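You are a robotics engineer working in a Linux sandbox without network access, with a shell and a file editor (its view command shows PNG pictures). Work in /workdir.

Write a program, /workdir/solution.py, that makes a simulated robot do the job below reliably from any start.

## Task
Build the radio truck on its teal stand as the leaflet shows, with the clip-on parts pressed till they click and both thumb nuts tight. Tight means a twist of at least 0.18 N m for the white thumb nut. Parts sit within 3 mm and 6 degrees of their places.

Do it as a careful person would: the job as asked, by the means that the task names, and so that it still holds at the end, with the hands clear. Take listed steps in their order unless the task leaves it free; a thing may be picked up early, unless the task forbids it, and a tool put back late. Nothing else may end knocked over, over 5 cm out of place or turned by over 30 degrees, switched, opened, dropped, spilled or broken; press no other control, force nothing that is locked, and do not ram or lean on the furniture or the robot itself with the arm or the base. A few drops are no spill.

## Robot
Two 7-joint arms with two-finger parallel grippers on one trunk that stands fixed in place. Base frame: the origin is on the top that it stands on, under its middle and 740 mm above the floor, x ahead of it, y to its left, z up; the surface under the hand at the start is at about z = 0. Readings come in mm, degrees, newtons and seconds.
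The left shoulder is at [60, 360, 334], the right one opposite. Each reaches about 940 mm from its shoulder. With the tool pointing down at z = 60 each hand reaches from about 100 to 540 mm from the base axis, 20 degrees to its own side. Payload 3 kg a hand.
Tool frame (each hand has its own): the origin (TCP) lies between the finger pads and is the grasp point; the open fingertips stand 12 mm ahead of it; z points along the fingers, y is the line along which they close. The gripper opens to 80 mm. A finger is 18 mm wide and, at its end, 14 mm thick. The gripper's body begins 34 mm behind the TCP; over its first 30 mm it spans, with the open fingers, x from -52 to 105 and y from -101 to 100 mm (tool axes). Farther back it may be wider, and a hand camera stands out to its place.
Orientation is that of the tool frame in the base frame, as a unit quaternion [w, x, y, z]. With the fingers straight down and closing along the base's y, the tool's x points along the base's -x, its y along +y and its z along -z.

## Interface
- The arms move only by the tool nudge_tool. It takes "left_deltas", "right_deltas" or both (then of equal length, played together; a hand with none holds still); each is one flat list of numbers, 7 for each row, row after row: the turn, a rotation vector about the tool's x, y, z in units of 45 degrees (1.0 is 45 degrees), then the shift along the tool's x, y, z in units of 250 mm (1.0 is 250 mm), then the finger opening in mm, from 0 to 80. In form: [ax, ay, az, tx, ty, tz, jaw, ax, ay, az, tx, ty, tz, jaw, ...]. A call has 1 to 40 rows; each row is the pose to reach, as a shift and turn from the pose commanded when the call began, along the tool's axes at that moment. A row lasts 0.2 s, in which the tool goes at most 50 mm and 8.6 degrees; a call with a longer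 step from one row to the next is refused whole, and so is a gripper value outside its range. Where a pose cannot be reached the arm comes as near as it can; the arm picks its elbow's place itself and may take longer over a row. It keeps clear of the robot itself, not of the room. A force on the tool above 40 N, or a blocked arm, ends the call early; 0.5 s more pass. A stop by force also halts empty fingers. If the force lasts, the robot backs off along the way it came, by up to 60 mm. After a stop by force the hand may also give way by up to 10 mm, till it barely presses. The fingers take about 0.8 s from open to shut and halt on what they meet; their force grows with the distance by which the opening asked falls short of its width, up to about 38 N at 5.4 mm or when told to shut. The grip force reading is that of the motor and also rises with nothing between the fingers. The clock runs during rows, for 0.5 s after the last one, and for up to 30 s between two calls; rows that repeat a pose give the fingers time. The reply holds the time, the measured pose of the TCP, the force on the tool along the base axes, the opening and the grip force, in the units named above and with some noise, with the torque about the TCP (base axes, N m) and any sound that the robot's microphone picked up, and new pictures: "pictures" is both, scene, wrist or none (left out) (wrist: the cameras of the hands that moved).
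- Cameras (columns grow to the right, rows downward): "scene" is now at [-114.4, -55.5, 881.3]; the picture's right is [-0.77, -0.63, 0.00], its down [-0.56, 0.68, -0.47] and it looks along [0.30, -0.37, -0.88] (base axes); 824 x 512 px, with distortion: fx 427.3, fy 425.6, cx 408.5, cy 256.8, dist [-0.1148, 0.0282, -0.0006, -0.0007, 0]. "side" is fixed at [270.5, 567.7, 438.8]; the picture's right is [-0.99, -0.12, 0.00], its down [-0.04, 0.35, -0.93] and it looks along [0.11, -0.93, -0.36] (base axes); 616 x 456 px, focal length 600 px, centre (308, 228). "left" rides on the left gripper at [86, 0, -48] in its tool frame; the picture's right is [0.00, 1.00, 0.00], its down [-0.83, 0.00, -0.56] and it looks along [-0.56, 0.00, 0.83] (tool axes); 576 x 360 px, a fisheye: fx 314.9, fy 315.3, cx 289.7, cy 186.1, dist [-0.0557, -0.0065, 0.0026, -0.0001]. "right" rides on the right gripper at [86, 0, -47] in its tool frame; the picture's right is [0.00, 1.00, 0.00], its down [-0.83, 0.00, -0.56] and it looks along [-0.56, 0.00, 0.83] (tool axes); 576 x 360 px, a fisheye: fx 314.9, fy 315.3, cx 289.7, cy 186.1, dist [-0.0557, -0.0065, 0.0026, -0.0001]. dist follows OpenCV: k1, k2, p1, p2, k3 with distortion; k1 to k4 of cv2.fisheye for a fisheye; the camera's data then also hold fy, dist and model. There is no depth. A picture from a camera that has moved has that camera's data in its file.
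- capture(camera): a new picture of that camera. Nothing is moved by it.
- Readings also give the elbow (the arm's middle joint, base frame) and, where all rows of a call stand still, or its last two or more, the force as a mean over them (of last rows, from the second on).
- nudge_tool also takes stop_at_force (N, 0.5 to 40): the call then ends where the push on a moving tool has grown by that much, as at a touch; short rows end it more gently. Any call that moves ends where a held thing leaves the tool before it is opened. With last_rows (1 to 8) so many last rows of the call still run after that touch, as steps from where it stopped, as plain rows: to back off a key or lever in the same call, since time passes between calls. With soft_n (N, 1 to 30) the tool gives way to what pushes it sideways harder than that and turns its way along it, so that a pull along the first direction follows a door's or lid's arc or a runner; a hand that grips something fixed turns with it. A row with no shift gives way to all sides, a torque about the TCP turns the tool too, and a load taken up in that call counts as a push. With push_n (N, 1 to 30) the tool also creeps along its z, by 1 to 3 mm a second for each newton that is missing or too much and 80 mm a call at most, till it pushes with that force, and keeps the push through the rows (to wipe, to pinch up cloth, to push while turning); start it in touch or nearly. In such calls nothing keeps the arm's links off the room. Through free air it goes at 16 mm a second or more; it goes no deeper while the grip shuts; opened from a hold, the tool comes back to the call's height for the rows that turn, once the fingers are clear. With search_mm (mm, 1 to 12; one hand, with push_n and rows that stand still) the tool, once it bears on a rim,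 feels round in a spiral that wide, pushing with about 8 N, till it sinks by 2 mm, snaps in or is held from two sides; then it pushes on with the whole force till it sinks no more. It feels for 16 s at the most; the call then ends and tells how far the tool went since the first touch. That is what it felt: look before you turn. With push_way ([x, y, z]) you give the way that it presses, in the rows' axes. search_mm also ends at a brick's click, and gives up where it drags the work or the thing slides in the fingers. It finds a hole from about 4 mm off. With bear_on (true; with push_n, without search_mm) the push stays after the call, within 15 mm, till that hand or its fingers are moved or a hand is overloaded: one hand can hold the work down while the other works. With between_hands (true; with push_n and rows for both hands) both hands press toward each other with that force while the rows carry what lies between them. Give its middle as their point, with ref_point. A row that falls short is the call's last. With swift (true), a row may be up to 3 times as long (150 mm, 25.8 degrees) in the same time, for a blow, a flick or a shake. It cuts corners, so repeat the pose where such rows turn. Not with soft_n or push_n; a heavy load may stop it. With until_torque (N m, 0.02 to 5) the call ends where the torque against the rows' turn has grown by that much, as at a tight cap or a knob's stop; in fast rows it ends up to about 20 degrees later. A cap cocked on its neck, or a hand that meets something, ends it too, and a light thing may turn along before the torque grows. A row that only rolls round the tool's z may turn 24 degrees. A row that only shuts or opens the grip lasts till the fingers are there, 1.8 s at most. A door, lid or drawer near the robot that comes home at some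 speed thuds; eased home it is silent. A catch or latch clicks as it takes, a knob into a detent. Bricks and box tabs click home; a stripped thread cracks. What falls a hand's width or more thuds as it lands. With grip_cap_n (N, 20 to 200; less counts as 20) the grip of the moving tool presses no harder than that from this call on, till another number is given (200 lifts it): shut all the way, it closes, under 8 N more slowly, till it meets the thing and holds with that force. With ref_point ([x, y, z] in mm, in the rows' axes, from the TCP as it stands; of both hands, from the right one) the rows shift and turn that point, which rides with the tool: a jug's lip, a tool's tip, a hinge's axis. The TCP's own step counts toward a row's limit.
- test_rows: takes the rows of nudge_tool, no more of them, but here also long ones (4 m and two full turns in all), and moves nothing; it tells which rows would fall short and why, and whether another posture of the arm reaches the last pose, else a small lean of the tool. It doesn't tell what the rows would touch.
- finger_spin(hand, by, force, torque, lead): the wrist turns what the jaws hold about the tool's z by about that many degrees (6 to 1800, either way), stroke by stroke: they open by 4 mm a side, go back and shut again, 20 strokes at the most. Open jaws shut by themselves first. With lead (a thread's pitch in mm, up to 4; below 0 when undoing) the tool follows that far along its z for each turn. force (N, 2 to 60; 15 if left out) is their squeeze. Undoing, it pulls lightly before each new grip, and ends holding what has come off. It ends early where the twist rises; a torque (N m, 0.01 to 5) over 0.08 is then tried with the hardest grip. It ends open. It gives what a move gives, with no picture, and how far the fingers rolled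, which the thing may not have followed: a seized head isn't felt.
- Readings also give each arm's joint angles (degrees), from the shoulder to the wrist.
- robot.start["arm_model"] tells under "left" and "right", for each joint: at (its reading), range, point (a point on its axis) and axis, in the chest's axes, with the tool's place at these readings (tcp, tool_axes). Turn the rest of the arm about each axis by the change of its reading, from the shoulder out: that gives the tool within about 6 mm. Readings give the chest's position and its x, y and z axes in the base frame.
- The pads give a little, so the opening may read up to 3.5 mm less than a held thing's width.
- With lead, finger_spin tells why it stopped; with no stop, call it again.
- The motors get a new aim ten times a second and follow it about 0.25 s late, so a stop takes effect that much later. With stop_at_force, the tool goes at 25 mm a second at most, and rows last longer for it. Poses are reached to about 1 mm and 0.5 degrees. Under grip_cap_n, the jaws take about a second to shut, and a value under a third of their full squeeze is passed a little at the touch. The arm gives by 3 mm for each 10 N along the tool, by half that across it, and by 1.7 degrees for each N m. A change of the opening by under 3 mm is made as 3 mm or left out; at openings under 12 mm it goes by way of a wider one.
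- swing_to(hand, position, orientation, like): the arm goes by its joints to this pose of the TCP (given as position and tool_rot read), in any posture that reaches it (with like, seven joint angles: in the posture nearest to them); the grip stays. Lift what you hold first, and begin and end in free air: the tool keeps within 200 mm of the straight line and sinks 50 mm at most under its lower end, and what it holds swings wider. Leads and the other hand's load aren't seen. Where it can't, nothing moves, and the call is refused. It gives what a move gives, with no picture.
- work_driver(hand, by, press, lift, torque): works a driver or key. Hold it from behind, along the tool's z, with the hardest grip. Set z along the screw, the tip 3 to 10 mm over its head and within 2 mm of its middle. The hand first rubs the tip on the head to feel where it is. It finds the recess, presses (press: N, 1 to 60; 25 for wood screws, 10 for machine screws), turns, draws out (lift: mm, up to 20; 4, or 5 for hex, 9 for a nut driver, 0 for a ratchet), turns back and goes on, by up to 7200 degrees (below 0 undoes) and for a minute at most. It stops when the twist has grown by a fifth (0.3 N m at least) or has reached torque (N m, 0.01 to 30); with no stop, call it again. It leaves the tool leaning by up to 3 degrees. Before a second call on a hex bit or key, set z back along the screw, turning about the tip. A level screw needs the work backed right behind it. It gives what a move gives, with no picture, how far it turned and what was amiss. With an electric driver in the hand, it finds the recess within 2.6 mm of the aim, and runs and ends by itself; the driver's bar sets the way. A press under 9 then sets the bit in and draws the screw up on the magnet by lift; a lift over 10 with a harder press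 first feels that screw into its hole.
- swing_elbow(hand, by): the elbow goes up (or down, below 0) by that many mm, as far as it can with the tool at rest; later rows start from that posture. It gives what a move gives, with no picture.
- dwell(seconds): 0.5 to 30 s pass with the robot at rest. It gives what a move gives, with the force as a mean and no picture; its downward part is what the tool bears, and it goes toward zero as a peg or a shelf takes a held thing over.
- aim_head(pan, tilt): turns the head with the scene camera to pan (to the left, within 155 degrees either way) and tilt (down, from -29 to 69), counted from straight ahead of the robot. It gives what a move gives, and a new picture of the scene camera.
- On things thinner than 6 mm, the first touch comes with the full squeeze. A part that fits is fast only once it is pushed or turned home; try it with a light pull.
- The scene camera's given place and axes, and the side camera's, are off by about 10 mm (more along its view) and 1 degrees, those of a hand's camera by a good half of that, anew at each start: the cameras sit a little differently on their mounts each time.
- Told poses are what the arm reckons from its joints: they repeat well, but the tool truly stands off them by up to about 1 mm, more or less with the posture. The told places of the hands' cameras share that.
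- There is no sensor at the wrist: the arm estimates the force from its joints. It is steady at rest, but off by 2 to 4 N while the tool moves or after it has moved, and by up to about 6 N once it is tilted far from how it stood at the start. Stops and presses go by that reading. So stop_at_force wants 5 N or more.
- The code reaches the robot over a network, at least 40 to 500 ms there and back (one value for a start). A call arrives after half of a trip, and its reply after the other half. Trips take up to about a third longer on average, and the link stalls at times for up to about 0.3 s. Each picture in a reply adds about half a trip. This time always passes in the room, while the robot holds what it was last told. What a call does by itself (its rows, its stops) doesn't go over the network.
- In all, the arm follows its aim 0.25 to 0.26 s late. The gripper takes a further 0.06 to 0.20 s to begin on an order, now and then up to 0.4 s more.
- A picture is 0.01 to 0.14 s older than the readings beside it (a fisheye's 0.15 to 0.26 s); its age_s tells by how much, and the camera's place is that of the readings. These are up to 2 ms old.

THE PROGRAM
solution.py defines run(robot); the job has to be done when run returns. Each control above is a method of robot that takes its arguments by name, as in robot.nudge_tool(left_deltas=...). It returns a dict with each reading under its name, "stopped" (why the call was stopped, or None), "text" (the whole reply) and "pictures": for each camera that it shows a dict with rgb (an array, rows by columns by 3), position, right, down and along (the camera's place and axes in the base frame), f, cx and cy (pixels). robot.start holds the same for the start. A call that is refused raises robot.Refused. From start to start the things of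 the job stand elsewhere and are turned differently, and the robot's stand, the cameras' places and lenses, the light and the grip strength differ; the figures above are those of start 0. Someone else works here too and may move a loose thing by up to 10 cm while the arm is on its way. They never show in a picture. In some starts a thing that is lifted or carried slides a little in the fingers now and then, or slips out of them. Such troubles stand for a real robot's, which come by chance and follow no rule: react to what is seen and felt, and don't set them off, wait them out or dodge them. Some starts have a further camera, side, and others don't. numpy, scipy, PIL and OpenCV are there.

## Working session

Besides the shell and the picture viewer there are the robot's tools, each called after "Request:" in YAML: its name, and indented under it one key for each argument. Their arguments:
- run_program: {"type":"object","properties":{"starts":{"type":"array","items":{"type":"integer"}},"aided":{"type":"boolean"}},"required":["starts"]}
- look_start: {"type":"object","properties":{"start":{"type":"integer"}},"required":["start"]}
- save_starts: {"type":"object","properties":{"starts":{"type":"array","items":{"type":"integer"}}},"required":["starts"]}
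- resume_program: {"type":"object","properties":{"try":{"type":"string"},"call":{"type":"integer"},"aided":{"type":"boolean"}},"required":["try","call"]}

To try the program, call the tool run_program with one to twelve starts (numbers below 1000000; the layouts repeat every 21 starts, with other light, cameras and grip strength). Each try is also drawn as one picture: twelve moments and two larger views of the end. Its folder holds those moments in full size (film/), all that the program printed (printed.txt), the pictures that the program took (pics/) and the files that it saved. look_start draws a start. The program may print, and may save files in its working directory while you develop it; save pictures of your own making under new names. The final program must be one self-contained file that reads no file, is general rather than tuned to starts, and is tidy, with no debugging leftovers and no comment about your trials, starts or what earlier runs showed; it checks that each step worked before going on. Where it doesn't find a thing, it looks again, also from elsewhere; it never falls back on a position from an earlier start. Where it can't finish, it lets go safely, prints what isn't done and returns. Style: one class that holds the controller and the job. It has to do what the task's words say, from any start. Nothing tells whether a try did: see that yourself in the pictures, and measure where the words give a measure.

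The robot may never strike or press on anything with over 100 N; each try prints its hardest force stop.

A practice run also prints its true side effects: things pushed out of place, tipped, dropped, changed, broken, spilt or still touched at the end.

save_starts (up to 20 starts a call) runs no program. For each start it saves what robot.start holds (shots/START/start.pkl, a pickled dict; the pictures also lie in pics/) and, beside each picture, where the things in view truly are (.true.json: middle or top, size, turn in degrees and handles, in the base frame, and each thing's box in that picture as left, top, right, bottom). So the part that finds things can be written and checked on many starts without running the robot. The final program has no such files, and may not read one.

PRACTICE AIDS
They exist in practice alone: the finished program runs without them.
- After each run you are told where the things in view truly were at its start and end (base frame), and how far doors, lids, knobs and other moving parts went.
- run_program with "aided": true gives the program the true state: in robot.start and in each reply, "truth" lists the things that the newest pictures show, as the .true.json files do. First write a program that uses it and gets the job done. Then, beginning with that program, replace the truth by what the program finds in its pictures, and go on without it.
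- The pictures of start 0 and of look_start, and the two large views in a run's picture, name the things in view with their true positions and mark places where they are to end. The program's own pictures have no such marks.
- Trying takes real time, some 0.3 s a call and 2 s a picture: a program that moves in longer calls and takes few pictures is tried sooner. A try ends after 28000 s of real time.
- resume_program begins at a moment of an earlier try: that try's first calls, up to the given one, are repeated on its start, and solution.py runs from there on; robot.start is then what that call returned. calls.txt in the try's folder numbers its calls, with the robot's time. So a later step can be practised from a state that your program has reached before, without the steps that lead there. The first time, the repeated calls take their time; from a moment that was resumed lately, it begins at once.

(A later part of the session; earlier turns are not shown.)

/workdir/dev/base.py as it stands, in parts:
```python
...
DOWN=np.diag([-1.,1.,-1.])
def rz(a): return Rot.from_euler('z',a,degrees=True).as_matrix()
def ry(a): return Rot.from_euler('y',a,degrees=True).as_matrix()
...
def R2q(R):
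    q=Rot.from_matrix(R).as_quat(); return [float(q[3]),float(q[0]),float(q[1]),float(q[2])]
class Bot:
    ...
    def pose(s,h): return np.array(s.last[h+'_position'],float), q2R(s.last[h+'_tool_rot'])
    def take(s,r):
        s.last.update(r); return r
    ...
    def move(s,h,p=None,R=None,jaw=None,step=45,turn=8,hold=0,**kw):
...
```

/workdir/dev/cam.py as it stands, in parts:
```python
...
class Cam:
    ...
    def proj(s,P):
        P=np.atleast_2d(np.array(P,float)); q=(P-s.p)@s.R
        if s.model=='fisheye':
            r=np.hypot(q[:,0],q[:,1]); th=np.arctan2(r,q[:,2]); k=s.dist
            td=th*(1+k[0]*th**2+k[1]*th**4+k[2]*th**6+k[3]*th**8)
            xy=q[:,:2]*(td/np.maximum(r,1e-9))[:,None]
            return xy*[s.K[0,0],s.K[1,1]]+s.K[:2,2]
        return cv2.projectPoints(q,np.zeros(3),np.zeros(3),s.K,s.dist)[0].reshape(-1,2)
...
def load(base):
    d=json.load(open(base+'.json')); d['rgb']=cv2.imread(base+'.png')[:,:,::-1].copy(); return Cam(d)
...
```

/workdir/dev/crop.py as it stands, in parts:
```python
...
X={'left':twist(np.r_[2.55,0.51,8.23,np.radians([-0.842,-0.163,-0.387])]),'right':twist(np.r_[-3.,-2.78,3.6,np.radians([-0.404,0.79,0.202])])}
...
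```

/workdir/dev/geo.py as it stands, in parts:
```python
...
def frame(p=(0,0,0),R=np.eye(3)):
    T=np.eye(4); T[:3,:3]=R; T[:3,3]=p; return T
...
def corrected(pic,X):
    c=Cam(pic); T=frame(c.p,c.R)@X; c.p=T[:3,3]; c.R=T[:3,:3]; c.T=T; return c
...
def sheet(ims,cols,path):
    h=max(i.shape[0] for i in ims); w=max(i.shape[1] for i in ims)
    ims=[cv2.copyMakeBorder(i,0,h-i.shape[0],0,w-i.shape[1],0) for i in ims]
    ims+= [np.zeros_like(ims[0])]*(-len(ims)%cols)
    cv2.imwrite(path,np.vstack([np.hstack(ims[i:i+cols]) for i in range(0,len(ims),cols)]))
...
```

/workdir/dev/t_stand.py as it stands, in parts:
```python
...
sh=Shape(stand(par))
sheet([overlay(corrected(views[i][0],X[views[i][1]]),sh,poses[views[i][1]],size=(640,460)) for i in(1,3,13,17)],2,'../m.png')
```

View /workdir/m1.png

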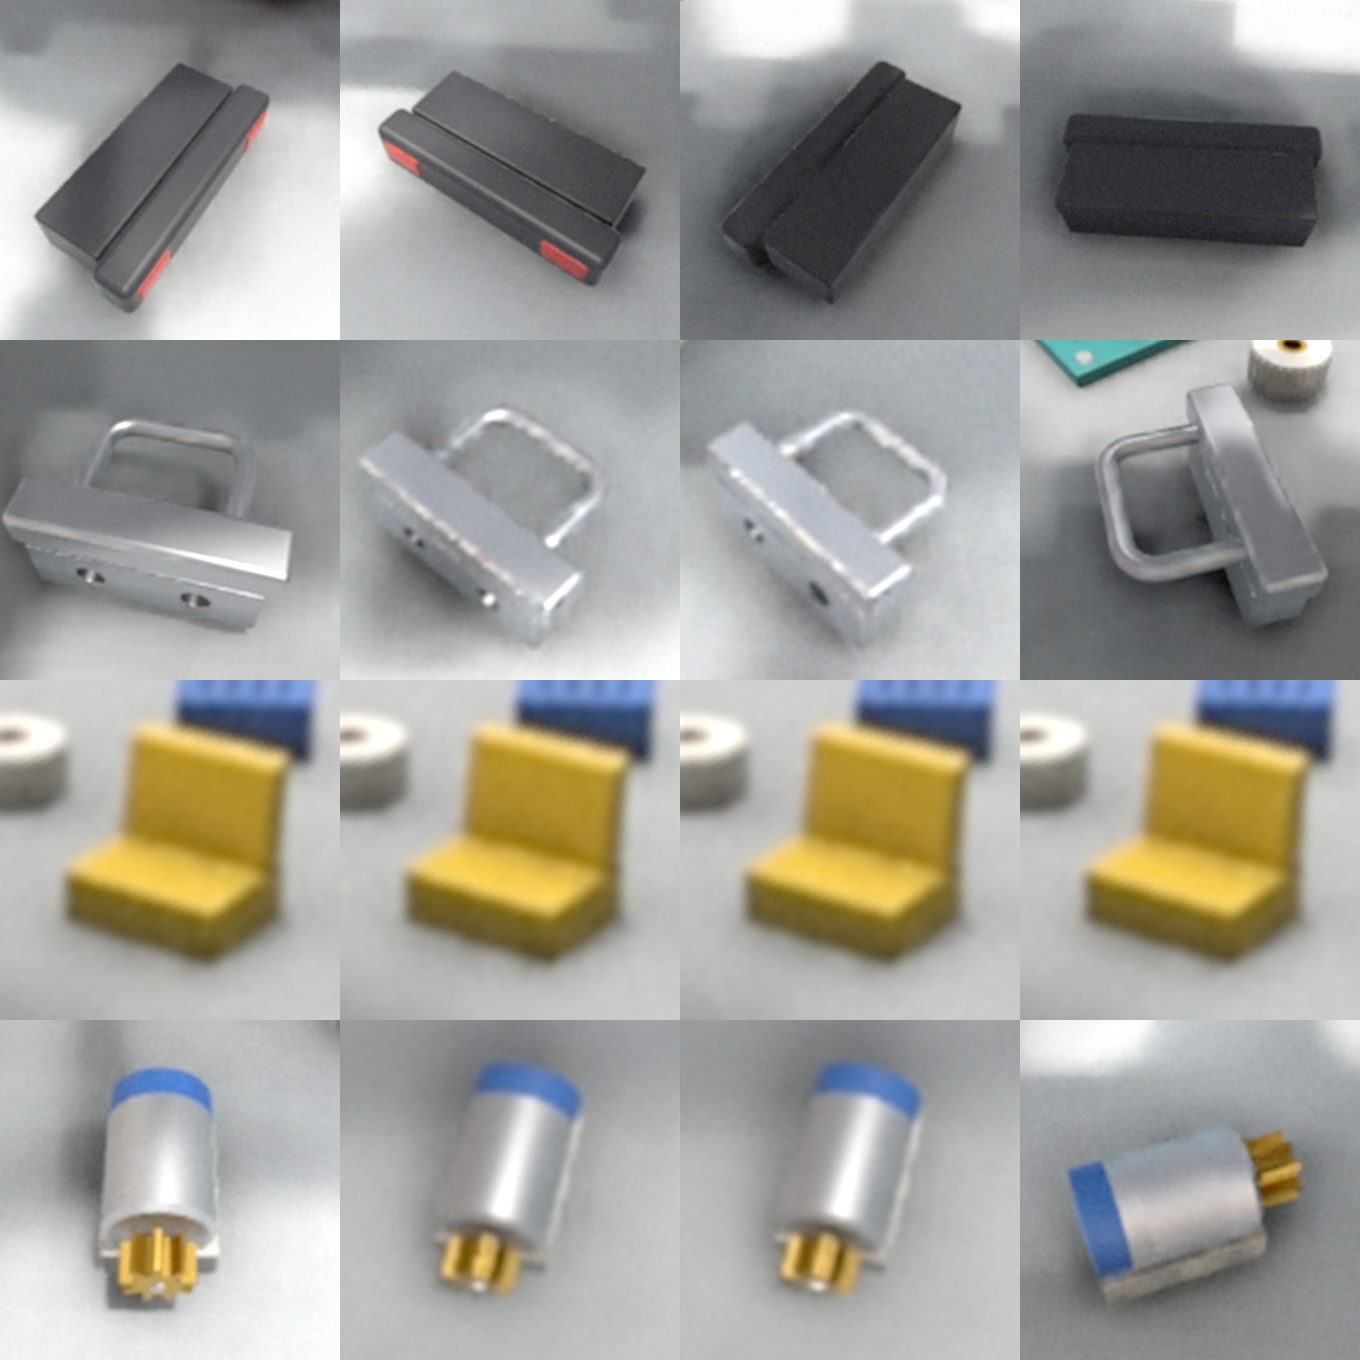

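View /workdir/m2.png

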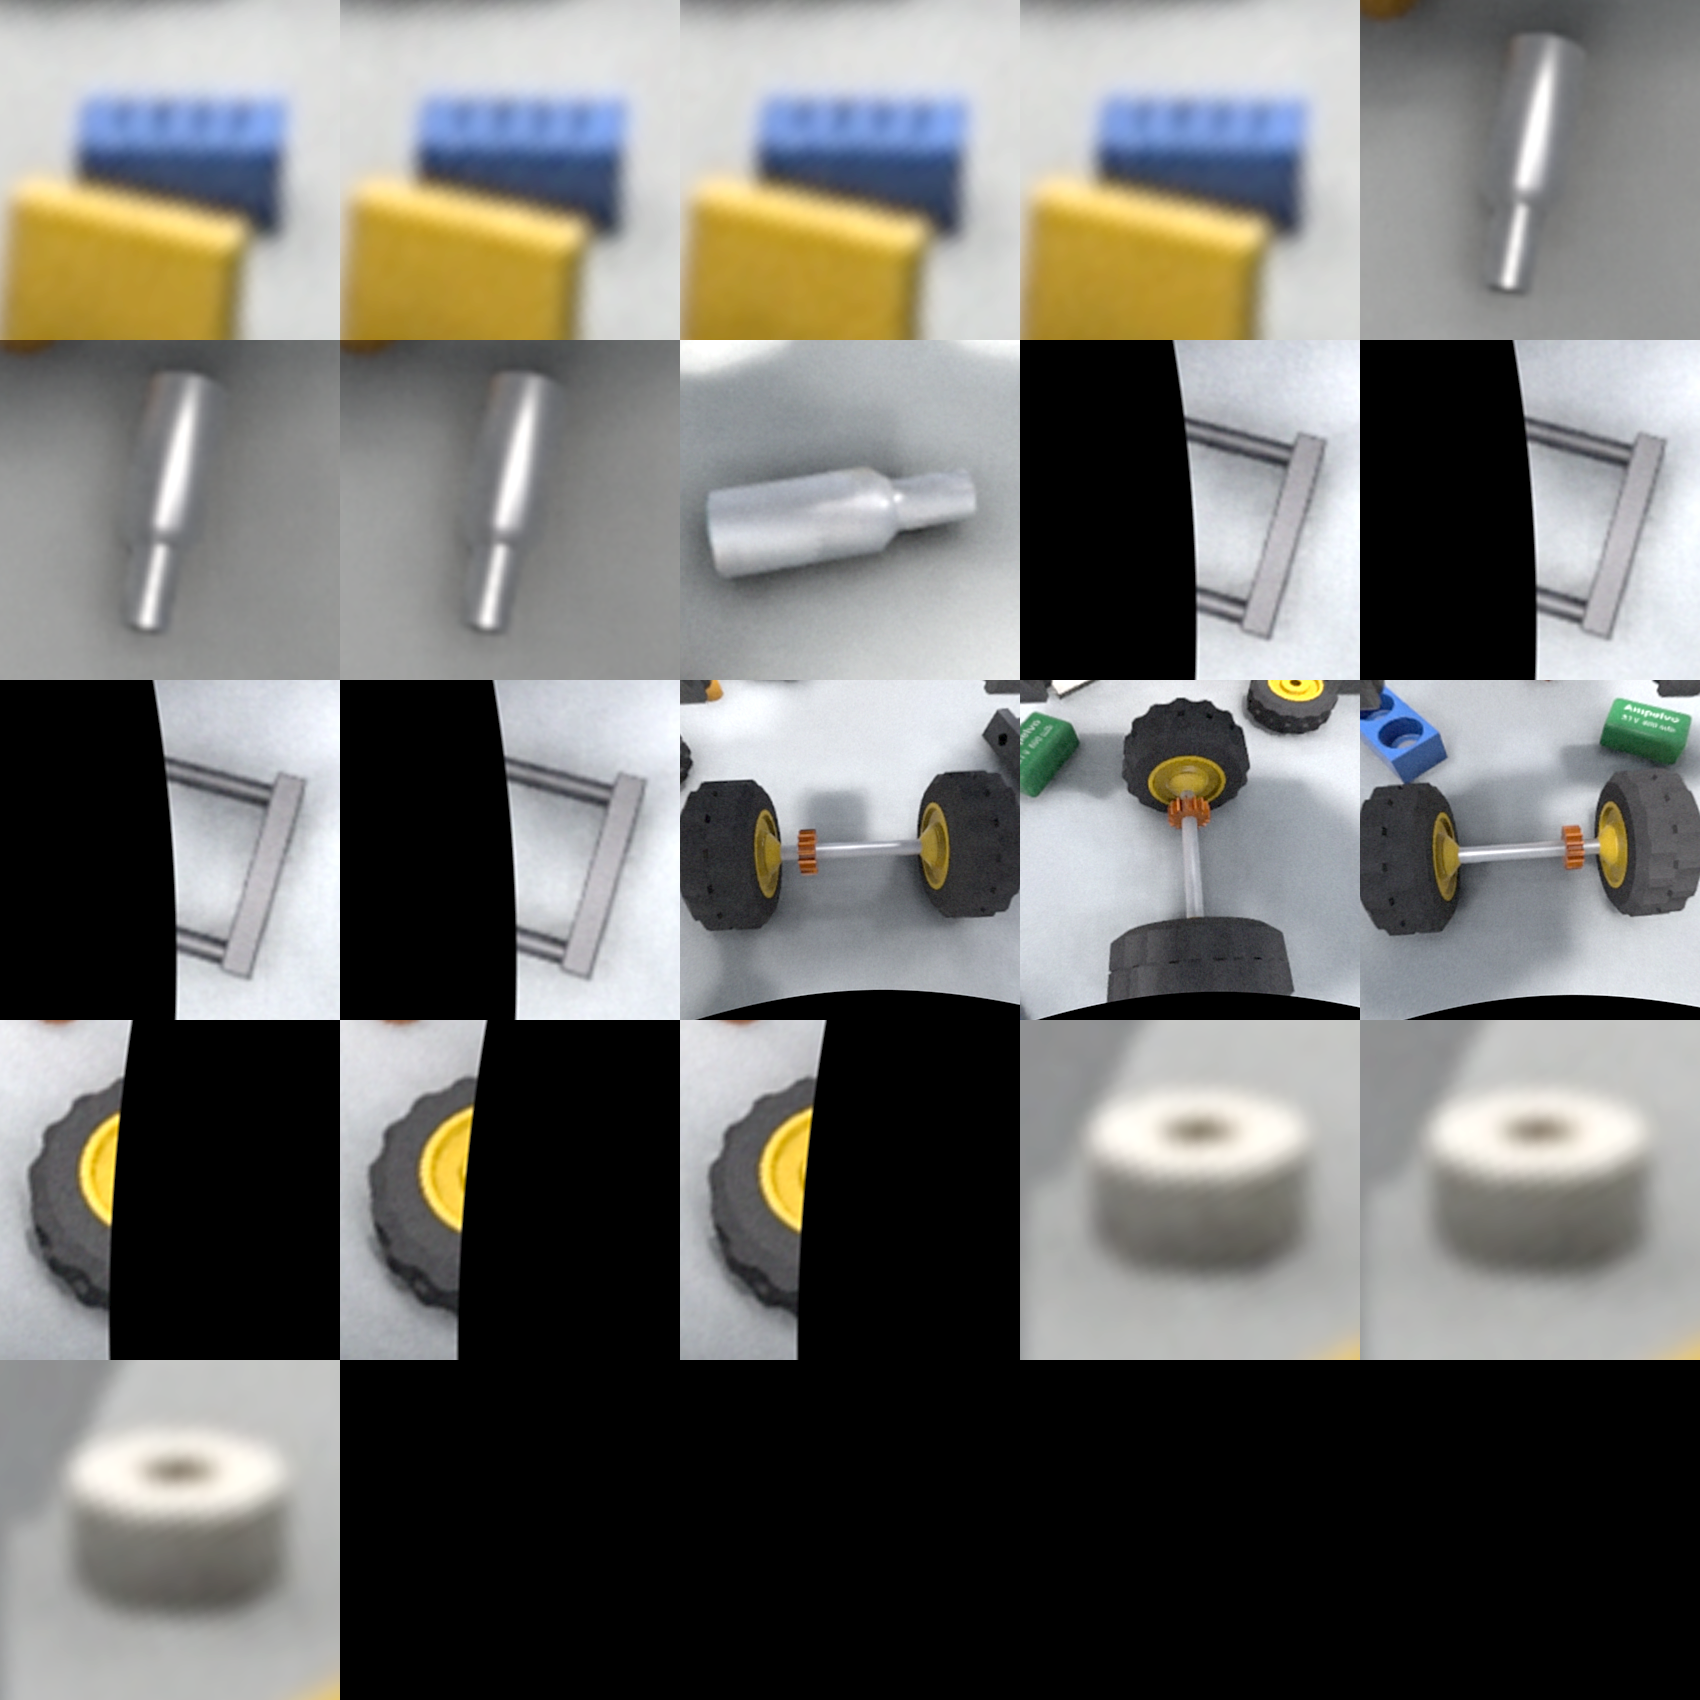

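View /workdir/m3.png

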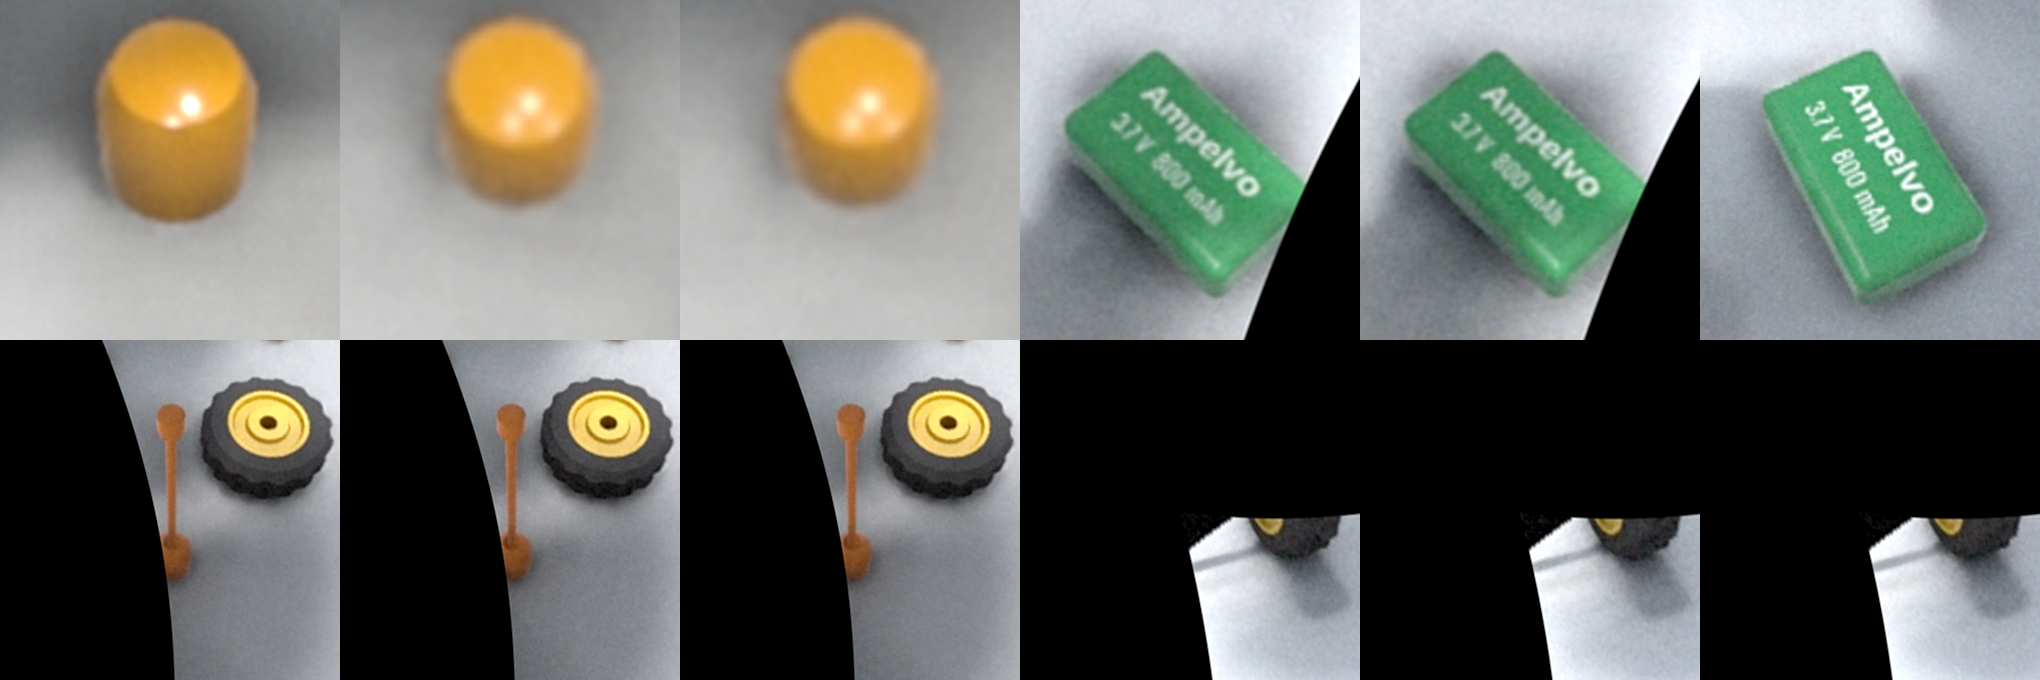

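```bash
cd /workdir/dev; cat > kin.py <<'EOF'
import numpy as np
from scipy.spatial.transform import Rotation as Rot
class Chain:
    def __init__(s,start,hand):
        m=start['arm_model'][hand]; A=np.array(start['chest axes'],float).T; c=np.array(start['chest position'],float)
        s.at=np.array(m['at']); s.lim=np.array(m['range'],float)
        s.axis=np.array(m['axis'])@A.T; s.axis/=np.linalg.norm(s.axis,axis=1)[:,None]; s.point=np.array(m['point'])@A.T+c
        s.tool=np.eye(4); s.tool[:3,:3]=A@np.array(m['tool_axes']).T; s.tool[:3,3]=A@m['tcp']+c
        s.K=np.array([np.cross(np.eye(3),a) for a in s.axis]); s.K2=s.K@s.K
    def links(s,q):
        a=np.radians(np.atleast_2d(q)-s.at)[:,:,None,None]
        R=np.eye(3)+np.sin(a)*s.K+(1-np.cos(a))*s.K2
        T=np.zeros(R.shape[:2]+(4,4)); T[...,:3,:3]=R; T[...,3,3]=1; T[...,:3,3]=s.point-np.einsum('njab,jb->nja',R,s.point)
        for j in range(1,7): T[:,j]=T[:,j-1]@T[:,j]
        return T
    def fk(s,q): return s.links(q)[:,6]@s.tool
    def jac(s,q):
        L=s.links(q); T=L[:,6]@s.tool
        ax=np.einsum('njab,jb->nja',L[...,:3,:3],s.axis); pt=np.einsum('njab,jb->nja',L[...,:3,:3],s.point)+L[...,:3,3]
        J=np.concatenate([np.cross(ax,T[:,None,:3,3]-pt)/300,ax],2).transpose(0,2,1)
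        return T,J
    def ik(s,goal,q,like=None,iters=30,margin=4):
        goal=np.asarray(goal).reshape(-1,4,4); q=np.array(np.broadcast_to(q,(len(goal),7)),float)
        W=np.array([.1,.1,1,.1,.15,.1,.03])
        for it in range(iters):
            T,J=s.jac(q)
            e=np.c_[(goal[:,:3,3]-T[:,:3,3])/300,Rot.from_matrix(goal[:,:3,:3]@T[:,:3,:3].transpose(0,2,1)).as_rotvec()]
            lam=0.02 if it<iters-8 else 1e-4
            pull=np.zeros_like(q) if like is None or it>=iters-8 else np.radians(like-q)*W*0.6
            H=J@J.transpose(0,2,1)+lam*np.eye(6)
            dq=pull+np.einsum('nij,ni->nj',J,np.linalg.solve(H,(e-np.einsum('nij,nj->ni',J,pull))[...,None])[...,0])
            dq*=np.minimum(1,0.5/np.maximum(abs(dq).max(1),1e-9))[:,None]
            q=np.clip(q+np.degrees(dq),s.lim[:,0]+margin,s.lim[:,1]-margin)
        return q,np.linalg.norm(e,axis=1)*300
    def seed(s,goal):
        goal=np.asarray(goal).reshape(-1,4,4); w=goal[:,:3,3]-207*goal[:,:3,2]-s.point[1]
        az=np.degrees(np.arctan2(w[:,1],w[:,0])); y=goal[:,:3,1]; x=goal[:,:3,0]; z=goal[:,:3,2]
        yaw=np.degrees(np.arctan2(-x[:,1]-y[:,0],-x[:,0]+y[:,1]))
        q=np.tile([0,10,0,125,0,40,0.],(len(goal),1)); q[:,0]=az*s.axis[0,2]
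        q[:,6]=((az-yaw)*s.axis[0,2]+225)%360-225
        return q
EOF
cat > t_kin.py <<'EOF'
from kin import *
from geo import *
st=pickle.load(open('../shots/1/start.pkl','rb'))
L=pickle.load(open('../runs/005_start1/log.pkl','rb'))
np.set_printoptions(precision=1,suppress=True,linewidth=160)
for h in ('left','right'):
    ch=Chain(st,h); l=[x for x in L if x['hand']==h]
    T=ch.fk([x['q'] for x in l]); e=T[:,:3,3]-[x['pose'][0] for x in l]; print(h,abs(e).max(0))
    G=np.array([frame((330,0,100),rz(y)@DOWN) for y in range(-180,180,30)])
    import time; t=time.time(); s=ch.seed(G); q,e=ch.ik(G,s,s); print(time.time()-t); print(np.c_[np.arange(-180,180,30),q,e])
for x in L[:48]: print(x['tag'],x['pose'][0],np.array(x['q']))
EOF
python3 t_kin.py
```

```text
left [0.6 0.8 0.4]
0.009309053421020508
[[-180.    53.1   10.5    0.   147.    -0.    22.5 -126.9    0. ]
 [-150.    53.1   10.5    0.   147.    -0.    22.5  -96.9    0. ]
 [-120.    53.1   10.5    0.   147.    -0.    22.5  -66.9    0. ]
 [ -90.    53.1   10.5    0.   147.    -0.    22.5  -36.9    0. ]
 [ -60.    53.1   10.5    0.   147.    -0.    22.5   -6.9    0. ]
 [ -30.    53.1   10.5    0.   147.    -0.    22.5   23.1    0. ]
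 [   0.    53.1   10.5    0.   147.    -0.    22.5   53.1    0. ]
 [  30.    53.1   10.5    0.   147.    -0.    22.5   83.1    0. ]
 [  60.    53.1   10.5    0.   147.    -0.    22.5  113.1    0. ]
 [  90.    37.7   10.8   14.3  146.9   -6.9   22.7 -205.    38.3]
 [ 120.    53.1   10.5    0.   147.    -0.    22.5 -186.9    0. ]
 [ 150.    53.1   10.5    0.   147.    -0.    22.5 -156.9    0. ]]
right [0.8 0.6 0.7]
0.006833314895629883
[[-180.    53.1   10.5   -0.   147.     0.    22.6 -126.8    0. ]
 [-150.    53.1   10.5   -0.   147.     0.    22.6 -156.8    0. ]
 [-120.    53.1   10.5   -0.   147.     0.    22.6 -186.8    0. ]
 [ -90.    37.8   10.9   14.2  146.9   -6.9   22.7 -205.    38.1]
 [ -60.    53.1   10.5   -0.   146.9    0.    22.6  113.2    0. ]
 [ -30.    53.1   10.5   -0.   146.9    0.    22.6   83.2    0. ]
 [   0.    53.1   10.5   -0.   146.9    0.    22.6   53.2    0. ]
 [  30.    53.1   10.5   -0.   146.9    0.    22.6   23.2    0. ]
 [  60.    53.1   10.5   -0.   147.     0.    22.6   -6.8    0. ]
 [  90.    53.1   10.5   -0.   147.     0.    22.6  -36.8    0. ]
 [ 120.    53.1   10.5   -0.   147.     0.    22.6  -66.8    0. ]
 [ 150.    53.1   10.5   -0.   147.     0.    22.6  -96.8    0. ]]
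bumper [ 345.8 -197.    39.8] [  8.1  12.7  11.7 164.1 -38.2   4.1 117.8]
bumper [ 358.8 -148.5   39.6] [ 16.1  15.   12.5 158.9 -27.8   7.1  25.9]
bumper [ 310.8 -135.7   40.3] [ 26.8  12.4   8.4 164.1 -24.7   4.1 -60.2]
bumper [ 292.5 -166.2   40.5] [  35.7    9.7   -0.3  170.2  -15.8    0.2 -128.8]
bull [429.9 -91.7  54.8] [  -7.6   25.2   37.   141.8  -41.4   23.1 -194.3]
bull [432.4 -56.7 123.1] [ -37.9   43.1   75.1  136.1  -62.4   51.2 -207.4]
bull [425.3 -27.8 135.7] [ -35.9   52.9   80.7  133.6  -72.7   63.  -207.5]
bull [415.1 -50.9  54.6] [-22.2  39.2  55.7 136.7 -62.8  36.  -56.1]
bull [411.2 -75.2  54.4] [ -32.3   44.9   62.6  139.   -70.8   42.  -113.5]
cab [409.  -73.4 109.5] [ -41.2   40.7   74.5  141.7  -63.2   45.4 -119. ]
cab [409.  -74.6 112.9] [ -41.9   39.8   75.1  142.1  -62.1   44.9 -116. ]
cab [407.4 -73.9 115.4] [ -42.2   39.6   75.7  142.4  -61.6   44.9 -115.5]
cab [404.7 -72.1 119.7] [ -42.8   39.3   76.9  142.6  -61.1   45.1 -115.9]
body [401.8 -69.  125.3] [ -43.5   39.2   78.4  142.9  -60.5   45.8 -117.7]
body [ 350.1 -259.5   64.5] [-42.5   6.5  50.8 169.4 -36.4   7.9 -45.8]
body [ 319.5 -289.6   65.3] [ -70.9   -7.7  103.6  173.3   56.6    9.  -203.1]
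body [ 364.5 -409.3   64.9] [-85.7 -55.2 102.1 162.9  89.6  53.3 -64.9]
body [ 317.3 -409.2  123. ] [ -65.8  -58.9   81.7  173.7   77.7   60.3 -208.8]
body [ 361.2 -358.4  100.2] [-67.8 -63.3  92.6 165.8  85.2  63.5 -52.1]
body [ 341.  -337.8   99.9] [ -59.7  -53.3   89.8  169.4   82.    54.2 -136.2]
body [ 327.8 -353.8  123.1] [ -51.2  -45.5   76.   173.7   69.9   47.3 -208.6]
body [ 330.  -354.3  125. ] [ -49.3  -40.5   72.   173.8   64.8   43.  -208.8]
chassis [ 321.6 -342.9  124.4] [ -50.9  -58.6   81.1  173.8   77.1   60.  -203.1]
chassis [ 321.6 -342.9  125. ] [ -50.7  -58.8   80.9  173.8   76.9   60.1 -203. ]
chassis [ 321.6 -342.9  125. ] [ -50.7  -58.8   80.9  173.8   76.9   60.1 -203. ]
chassis [ 321.6 -342.9  125. ] [ -50.7  -58.8   80.9  173.8   76.9   60.1 -203. ]
chassis [ 321.6 -342.9  125. ] [ -50.7  -58.8   80.9  173.8   76.9   60.1 -203. ]
chassis [ 321.6 -342.9  125. ] [ -50.7  -58.8   80.9  173.8   76.9   60.1 -203. ]
chassis [ 321.6 -342.9  125. ] [ -50.7  -58.8   80.9  173.8   76.9   60.1 -203. ]
chassis [ 321.6 -342.9  125. ] [ -50.7  -58.8   80.9  173.8   76.9   60.1 -203. ]
chassis [ 321.6 -342.9  125. ] [ -50.7  -58.8   80.9  173.8   76.9   60.1 -203. ]
chassis [ 321.6 -342.9  125. ] [ -50.7  -58.8   80.9  173.8   76.9   60.1 -203. ]
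seat [ 321.6 -341.6  125.2] [ -50.7  -59.5   81.2  173.7   77.3   60.8 -203. ]
seat [ 321.6 -341.6  125.2] [ -50.7  -59.5   81.2  173.7   77.3   60.8 -203. ]
seat [ 321.6 -341.7  125.2] [ -50.7  -59.5   81.2  173.7   77.3   60.8 -203. ]
seat [ 321.6 -341.6  125.2] [ -50.7  -59.5   81.2  173.7   77.3   60.8 -203. ]
nut [ 321.6 -341.6  125.2] [ -50.7  -59.5   81.2  173.7   77.3   60.8 -203. ]
nut [ 321.6 -341.7  125.2] [ -50.7  -59.5   81.2  173.7   77.3   60.8 -203. ]
nut [ 321.6 -341.7  125.2] [ -50.7  -59.5   81.2  173.7   77.3   60.8 -203. ]
receiver [ 321.6 -341.7  125.2] [ -50.7  -59.5   81.2  173.7   77.3   60.8 -203. ]
receiver [ 321.6 -341.6  125.2] [ -50.7  -59.5   81.2  173.7   77.3   60.8 -203. ]
receiver [ 321.6 -341.7  125.2] [ -50.7  -59.5   81.2  173.7   77.3   60.8 -203. ]
receiver [ 321.6 -341.6  125.2] [ -50.7  -59.5   81.2  173.7   77.3   60.8 -203. ]
motor [436.7  29.2  50. ] [ -11.4   48.6   54.9  122.9  -62.8   43.6 -203.9]
motor [437.8  34.6 125.4] [ -28.9   84.3   87.5  121.6  -86.5   84.7 -208.7]
motor [437.8  34.7 125.4] [ -28.9   84.3   87.5  121.6  -86.5   84.7 -208.7]
motor [389.9  61.8  50.2] [-21.3  79.4  75.6 122.2 -88.4  72.3 -81. ]
exhaust [325.4 102.4 115.2] [ -16.7   84.2   86.2  124.1  -87.1   83.5 -208.8]
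```

```bash
cd /workdir/dev; cat >> base.py <<'EOF'
from kin import Chain
def fr(p,R):
    T=np.eye(4); T[:3,:3]=R; T[:3,3]=p; return T
def swing(b,h,p,R,like=None):
    ch=Chain(b.r.start,h); G=fr(p,R)
    s=ch.seed(G) if like is None else np.array([like],float)
    q,e=ch.ik(G,s,s)
    if e[0]>1: print('no ik',h,p,e); return None
    try: r=b.take(b.r.swing_to(hand=h,position=[float(x) for x in p],orientation=R2q(R),like=[float(x) for x in q[0]]))
    except b.r.Refused as x: print('refused',h,p,q[0].round(),x); return None
    r['asked']=q[0]
    return r
EOF
cat > ../solution.py <<'EOF'
import sys, os, pickle, time
sys.path.insert(0,'/workdir/dev')
from base import *
LOG=[]
np.set_printoptions(precision=1,suppress=True,linewidth=160)
def run(robot):
    b=Bot(robot)
    def go(h,p,R,like=None):
        t=b.last['clock']; t1=time.time(); r=swing(b,h,p,R,like)
        if r: print(h,p,'dt %.1f real %.1f'%(r['clock']-t,time.time()-t1),r['asked'],np.array(r[h+'_joint angles']),r[h+'_position'],r['stopped'])
        return r
    def shot(h,tag):
        r=b.take(robot.capture(camera=h))
        LOG.append(dict(tag=tag,hand=h,pic=r['pictures'][h],pose=b.pose(h),all={k:v for k,v in b.last.items() if k!='pictures'}))
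    r=go('left',[380,200,300],DOWN); print(r['text'])
    print(robot.test_rows(left_deltas=[0,0,0,0,0,0.2,80, 0,0,0,0,0,0.4,80]))
    print(robot.test_rows(left_deltas=[0,0,0,0,0,0.2,80, 0,0,0,1.2,0,0.4,80])['text'])
    print(robot.test_rows(left_deltas=[0,0,-2,0,0,0.2,80, 0,0,-4,0,0,0.4,80])['text'])
    # right camera looks level along +y
    R=rz(90)@ry(-56)@DOWN
    go('right',[380,-130,330],R)
    b.move('right',hold=1)
    for yaw in (0,45,-45,-90,-135,-180,-225):
        go('left',[380,90,300],rz(yaw)@DOWN); b.take(robot.dwell(seconds=0.5)); shot('right','hand'); shot('side','hand')
    go('left',[380,90,300],rz(-90)@ry(-45)@DOWN);  b.take(robot.dwell(seconds=0.5)); shot('right','hand')
    go('left',[380,90,300],rz(0)@ry(-45)@DOWN);  b.take(robot.dwell(seconds=0.5)); shot('right','hand')
    go('left',[380,30,300],rz(0)@DOWN); b.move('left',jaw=30,hold=4); shot('right','hand')
    go('left',[380,30,300],rz(-90)@DOWN); b.move('left',jaw=30,hold=4); shot('right','hand')
    go('left',[380,30,300],rz(-90)@DOWN); b.move('left',jaw=0,hold=4); shot('right','hand')
    print(b.take(robot.swing_elbow(hand='left',by=-40))['text'])
    pickle.dump(LOG,open('log.pkl','wb'))
EOF
```

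```text
(no output)
```

Request:
run_program:
  starts: [1]

```text
start 1: the program crashed; ended at 11 s after 10 calls; force stops 0; side effects: none; picture: runs/006_start1/film.png
truly, at the start (base frame, mm): truck chassis middle [195.0, -251.0, 33.0], turned 110.0 degrees; truck battery middle [469.0, 296.0, 9.0], turned -65.0 degrees; plain axle middle [124.0, 156.0, 27.0], turned -150.0 degrees; geared axle middle [359.0, 279.0, 27.0], turned -130.0 degrees; truck body middle [342.0, -358.0, 18.0], turned 83.0 degrees; spare wheel middle [403.0, 153.0, 9.0], turned -148.0 degrees; truck motor middle [425.0, 62.0, 10.0], turned 23.0 degrees; radio receiver middle [214.0, 17.0, 8.0], turned 114.0 degrees; truck bumper middle [328.0, -166.0, 7.0], turned -1.0 degrees; bull bar middle [434.0, -66.0, 13.0], turned -112.0 degrees; white thumb nut middle [402.0, -2.0, 7.0], turned 54.0 degrees; white thumb nut middle [182.0, -33.0, 7.0], turned -31.0 degrees; truck seat middle [243.0, -70.0, 17.0], turned -95.0 degrees; roll bar middle [219.0, 302.0, 6.0], turned 157.0 degrees; truck aerial middle [469.0, 158.0, 46.0], turned -107.0 degrees; exhaust stack middle [295.0, 126.0, 7.0], turned 124.0 degrees
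truly, at the end (base frame, mm): truck chassis middle [195.0, -251.0, 33.0], turned 110.0 degrees; truck battery middle [469.0, 296.0, 9.0], turned -65.0 degrees; plain axle middle [124.0, 156.0, 27.0], turned -150.0 degrees; geared axle middle [359.0, 279.0, 27.0], turned -130.0 degrees; truck body middle [342.0, -358.0, 18.0], turned 83.0 degrees; spare wheel middle [403.0, 153.0, 9.0], turned -148.0 degrees; truck motor middle [425.0, 62.0, 10.0], turned 23.0 degrees; radio receiver middle [214.0, 17.0, 8.0], turned 114.0 degrees; truck bumper middle [328.0, -166.0, 7.0], turned -1.0 degrees; bull bar middle [434.0, -66.0, 13.0], turned -112.0 degrees; white thumb nut middle [402.0, -2.0, 7.0], turned 54.0 degrees; white thumb nut middle [182.0, -33.0, 7.0], turned -31.0 degrees; truck seat middle [243.0, -70.0, 17.0], turned -95.0 degrees; roll bar middle [219.0, 302.0, 6.0], turned 157.0 degrees; truck aerial middle [469.0, 158.0, 46.0], turned -107.0 degrees; exhaust stack middle [295.0, 126.0, 7.0], turned 124.0 degrees
ot: [0.001, 0.001, 1.0, -0.001]
left_contact_force: [0.3, 1.4, -0.1]
left_moment: [0.04, -0.12, 0.02]
left_gripper_width: 80.1
left_grasp_force: 0.2
left_joint angles: [27.5, -32.2, -1.0, 155.0, -0.6, 57.0, 26.9]
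left_elbow: [-26.9, 406.9, 645.1]
right_position: [369.7, -420.7, 284.2]
right_tool_rot: [0.001, 0.0, 1.0, 0.0]
right_contact_force: [-0.1, -0.3, 0.0]
right_moment: [0.0, -0.02, -0.01]
right_gripper_width: 80.1
right_grasp_force: 0.0
right_joint angles: [-15.2, -40.2, 4.3, 162.8, 3.3, 57.4, -13.7]
right_elbow: [-75.1, -317.0, 627.9]
chest position: [-0.1, -0.3, 334.2]
chest axes: [[1.0, 0.0001, 0.0], [-0.0001, 1.0, 0.0], [0.0, 0.0, 1.0]]
head pan, tilt: [-3.3, 62.3]
{'stopped': None, 'text': 'every row is in reach', 'every row is in reach': '', 'pictures': {}}
left hand would fall short: row 2 (row 2: joint 2, 4 at its end (1 is at the shoulder); short by 150.0 mm and 0.0 degrees; no clear posture reaches the last pose from here; it does with the tool turned by [21.0, 21.0, 0.0] degrees about the base axes)
left hand would fall short: row 2 (row 2: the arm would meet the robot's body; short by 23.0 mm and 41.0 degrees; another posture of the arm reaches the last pose)
right [380, -130, 330] dt 4.1 real 0.8 [  22.   -32.9   -3.2  160.3   68.8   55.1 -115. ] [  22.7  -32.8   -3.9  160.3   68.8   54.9 -115.3] [380.5, -129.5, 329.5] None
left [380, 90, 300] dt 1.3 real 0.3 [ 40.1 -20.1   0.  145.1  -0.   55.1  40.1] [ 38.8 -20.1   1.4 145.    0.3  55.2  39.8] [379.8, 90.1, 300.2] None
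Traceback (most recent call last):
  File "solution.py", line 24, in run
    go('left',[380,90,300],rz(yaw)@DOWN); b.take(robot.dwell(seconds=0.5)); shot('right','hand'); shot('side','hand')
                                                                                                  ~~~~^^^^^^^^^^^^^^^
  File "solution.py", line 14, in shot
    LOG.append(dict(tag=tag,hand=h,pic=r['pictures'][h],pose=b.pose(h),all={k:v for k,v in b.last.items() if k!='pictures'}))
                                                             ~~~~~~^^^
  File "/workdir/dev/base.py", line 16, in pose
    def pose(s,h): return np.array(s.last[h+'_position'],float), q2R(s.last[h+'_tool_rot'])
                                   ~~~~~~^^^^^^^^^^^^^^^
KeyError: 'side_position'
```

```bash
cd /workdir; grep -v "^right_\|^chest\|^head" runs/006*/printed.txt | cut -c1-400 | head -50
```

```text
left [380, 200, 300] dt 2.2 real 0.6 [ 26.5 -32.    0.  154.8  -0.   57.2  26.5] [ 27.5 -32.2  -1.  155.   -0.6  57.   26.9] [379.7, 200.3, 299.8] None
clock: 2.2
left_position: [379.7, 200.3, 299.8]
left_tool_rot: [0.001, 0.001, 1.0, -0.001]
left_contact_force: [0.3, 1.4, -0.1]
left_moment: [0.04, -0.12, 0.02]
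left_gripper_width: 80.1
left_grasp_force: 0.2
left_joint angles: [27.5, -32.2, -1.0, 155.0, -0.6, 57.0, 26.9]
left_elbow: [-26.9, 406.9, 645.1]
{'stopped': None, 'text': 'every row is in reach', 'every row is in reach': '', 'pictures': {}}
left hand would fall short: row 2 (row 2: joint 2, 4 at its end (1 is at the shoulder); short by 150.0 mm and 0.0 degrees; no clear posture reaches the last pose from here; it does with the tool turned by [21.0, 21.0, 0.0] degrees about the base axes)
left hand would fall short: row 2 (row 2: the arm would meet the robot's body; short by 23.0 mm and 41.0 degrees; another posture of the arm reaches the last pose)
right [380, -130, 330] dt 4.1 real 0.8 [  22.   -32.9   -3.2  160.3   68.8   55.1 -115. ] [  22.7  -32.8   -3.9  160.3   68.8   54.9 -115.3] [380.5, -129.5, 329.5] None
left [380, 90, 300] dt 1.3 real 0.3 [ 40.1 -20.1   0.  145.1  -0.   55.1  40.1] [ 38.8 -20.1   1.4 145.    0.3  55.2  39.8] [379.8, 90.1, 300.2] None
Traceback (most recent call last):
  File "solution.py", line 24, in run
    go('left',[380,90,300],rz(yaw)@DOWN); b.take(robot.dwell(seconds=0.5)); shot('right','hand'); shot('side','hand')
                                                                                                  ~~~~^^^^^^^^^^^^^^^
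  File "solution.py", line 14, in shot
    LOG.append(dict(tag=tag,hand=h,pic=r['pictures'][h],pose=b.pose(h),all={k:v for k,v in b.last.items() if k!='pictures'}))
                                                             ~~~~~~^^^
  File "/workdir/dev/base.py", line 16, in pose
    def pose(s,h): return np.array(s.last[h+'_position'],float), q2R(s.last[h+'_tool_rot'])
                                   ~~~~~~^^^^^^^^^^^^^^^
KeyError: 'side_position'
```

```bash
cd /workdir; sed -i "s/pose=b.pose(h),all/all/; s/^    r=go('left',\[380,200,300\],DOWN); print.*/    go('left',[380,200,300],DOWN)/; /test_rows/d; /swing_elbow/d" solution.py
```

```text
(no output)
```

Request:
run_program:
  starts: [1]

```text
start 1: the program ran to its end; ended at 62 s after 46 calls; force stops 0; side effects: none; picture: runs/007_start1/film.png
truly, at the start (base frame, mm): truck chassis middle [195.0, -251.0, 33.0], turned 110.0 degrees; truck battery middle [469.0, 296.0, 9.0], turned -65.0 degrees; plain axle middle [124.0, 156.0, 27.0], turned -150.0 degrees; geared axle middle [359.0, 279.0, 27.0], turned -130.0 degrees; truck body middle [342.0, -358.0, 18.0], turned 83.0 degrees; spare wheel middle [403.0, 153.0, 9.0], turned -148.0 degrees; truck motor middle [425.0, 62.0, 10.0], turned 23.0 degrees; radio receiver middle [214.0, 17.0, 8.0], turned 114.0 degrees; truck bumper middle [328.0, -166.0, 7.0], turned -1.0 degrees; bull bar middle [434.0, -66.0, 13.0], turned -112.0 degrees; white thumb nut middle [402.0, -2.0, 7.0], turned 54.0 degrees; white thumb nut middle [182.0, -33.0, 7.0], turned -31.0 degrees; truck seat middle [243.0, -70.0, 17.0], turned -95.0 degrees; roll bar middle [219.0, 302.0, 6.0], turned 157.0 degrees; truck aerial middle [469.0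, 158.0, 46.0], turned -107.0 degrees; exhaust stack middle [295.0, 126.0, 7.0], turned 124.0 degrees
truly, at the end (base frame, mm): truck chassis middle [195.0, -251.0, 33.0], turned 110.0 degrees; truck battery middle [469.0, 296.0, 9.0], turned -65.0 degrees; plain axle middle [124.0, 156.0, 27.0], turned -150.0 degrees; geared axle middle [359.0, 279.0, 27.0], turned -130.0 degrees; truck body middle [342.0, -358.0, 18.0], turned 83.0 degrees; spare wheel middle [403.0, 153.0, 9.0], turned -148.0 degrees; truck motor middle [425.0, 62.0, 10.0], turned 23.0 degrees; radio receiver middle [214.0, 17.0, 8.0], turned 114.0 degrees; truck bumper middle [328.0, -166.0, 7.0], turned -1.0 degrees; bull bar middle [434.0, -66.0, 13.0], turned -112.0 degrees; white thumb nut middle [402.0, -2.0, 7.0], turned 54.0 degrees; white thumb nut middle [182.0, -33.0, 7.0], turned -31.0 degrees; truck seat middle [243.0, -70.0, 17.0], turned -95.0 degrees; roll bar middle [219.0, 302.0, 6.0], turned 157.0 degrees; truck aerial middle [469.0, 158.0, 46.0], turned -107.0 degrees; exhaust stack middle [295.0, 126.0, 7.0], turned 124.0 degrees
left [380, 200, 300] dt 2.2 real 0.7 [ 26.5 -32.    0.  154.8  -0.   57.2  26.5] [ 27.5 -32.1  -1.  154.9  -0.6  57.   26.8] [380.1, 200.2, 300.0] None
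right [380, -130, 330] dt 3.4 real 0.9 [  22.   -32.9   -3.2  160.3   68.8   55.1 -115. ] [  22.6  -32.9   -4.   160.2   68.4   55.1 -115. ] [380.0, -130.5, 329.7] None
left [380, 90, 300] dt 1.5 real 0.4 [ 40.1 -20.1   0.  145.1  -0.   55.1  40.1] [ 38.6 -20.2   1.5 145.1   0.5  55.1  39.6] [379.9, 89.8, 300.4] None
left [380, 90, 300] dt 2.7 real 0.5 [ 40.1 -20.1   0.  145.1  -0.   55.1  85.1] [ 37.9 -20.1   2.3 145.    0.7  55.1  84.6] [380.0, 89.8, 300.1] None
left [380, 90, 300] dt 3.8 real 0.7 [ 40.1 -20.1   0.  145.1  -0.   55.1  -4.9] [ 40.2 -20.1   0.  145.1   0.1  55.   -5. ] [379.6, 89.8, 299.5] None
left [380, 90, 300] dt 2.8 real 0.5 [ 40.1 -20.1   0.  145.1  -0.   55.1 -49.9] [ 39.8 -20.1   0.3 145.    0.3  55.2 -50.1] [379.8, 90.1, 299.6] None
left [380, 90, 300] dt 2.7 real 0.6 [ 40.1 -20.1   0.  145.1  -0.   55.1 -94.9] [ 40.1 -20.    0.1 145.    0.   55.3 -95.1] [379.8, 90.2, 299.5] None
left [380, 90, 300] dt 2.8 real 0.5 [  40.1  -20.1    0.   145.1   -0.    55.1 -139.9] [  40.3  -20.1   -0.1  145.1   -0.2   55.2 -139.8] [379.8, 90.0, 299.7] None
left [380, 90, 300] dt 2.8 real 0.6 [  40.1  -20.1    0.   145.1   -0.    55.1 -184.9] [  40.8  -20.2   -0.6  145.2   -0.3   55.  -184.5] [379.7, 90.3, 299.7] None
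left [380, 90, 300] dt 3.5 real 0.7 [  33.6  -27.    -2.6  158.    63.    41.4 -105.7] [  34.7  -27.    -3.7  158.    62.5   41.3 -105.3] [380.0, 90.3, 299.6] None
left [380, 90, 300] dt 6.1 real 1.6 [ 41.7 -29.2   2.8 160.9 -67.3  31.1  99.3] [ 38.8 -29.4   5.7 161.  -65.6  30.2  98.5] [380.2, 90.1, 300.0] None
left [380, 30, 300] dt 2.9 real 0.6 [ 45.9 -12.8   0.  138.   -0.   54.8  45.8] [ 45.7 -12.9   0.2 138.    0.   54.9  46. ] [379.7, 30.2, 299.6] None
left [380, 30, 300] dt 3.5 real 0.8 [ 45.9 -12.8   0.  138.   -0.   54.8 -44.2] [ 45.  -12.8   0.9 137.9   0.3  55.1 -44.2] [379.7, 30.2, 299.9] None
left [380, 30, 300] dt 1.4 real 0.3 [ 45.9 -12.8   0.  138.   -0.   54.8 -44.2] [ 45.  -12.8   0.9 137.9   0.3  55.1 -44.2] [379.7, 30.2, 299.8] None
```

```bash
cd /workdir/dev; cat > t_hand.py <<'EOF'
from crop import *
L=[l for l in pickle.load(open('../runs/007_start1/log.pkl','rb')) if l['hand']=='right']
ims=[]
for i in (0,2,3,5,9,10):
    l=L[i]; cam=corrected(l['pic'],X['right']); T=frame(l['all']['left_position'],q2R(l['all']['left_tool_rot']))
    # rectify on the vertical plane through the TCP
    res=0.5; a=np.arange(-140,140,res); b=np.arange(150,-30,-res); A,B=np.meshgrid(a,b)
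    uv=cam.proj(T[:3,3]+A.reshape(-1,1)*[1,0,0]+B.reshape(-1,1)*[0,0,1]).reshape(*A.shape,2).astype(np.float32)
    im=cv2.remap(cam.rgb,uv[...,0],uv[...,1],cv2.INTER_CUBIC)[:,:,::-1]
    im=np.clip(255*(im/np.percentile(im,99.5))**0.7,0,255).astype(np.uint8).copy()
    for v in range(-120,130,20): cv2.line(im,(int((v+140)/res),0),(int((v+140)/res),8),(0,255,255)); cv2.putText(im,str(v),(int((v+140)/res)-10,20),0,0.33,(0,255,255))
    for v in range(-20,150,20): cv2.line(im,(0,int((150-v)/res)),(8,int((150-v)/res)),(0,255,255)); cv2.putText(im,str(v),(10,int((150-v)/res)+3),0,0.33,(0,255,255))
    ims.append(im); print(cam.p-T[:3,3])
sheet(ims,3,'../m.png')
EOF
python3 t_hand.py
```

```text
[   3.79425363 -303.18376986  -17.76509038]
[   4.09461502 -303.38434583  -16.96545218]
[   3.89497606 -303.78464525  -17.16545266]
[   3.89497606 -303.58464525  -17.26545266]
[   4.09461495 -243.6842075   -17.0652714 ]
[   3.99461502 -243.78434583  -17.26545218]
```

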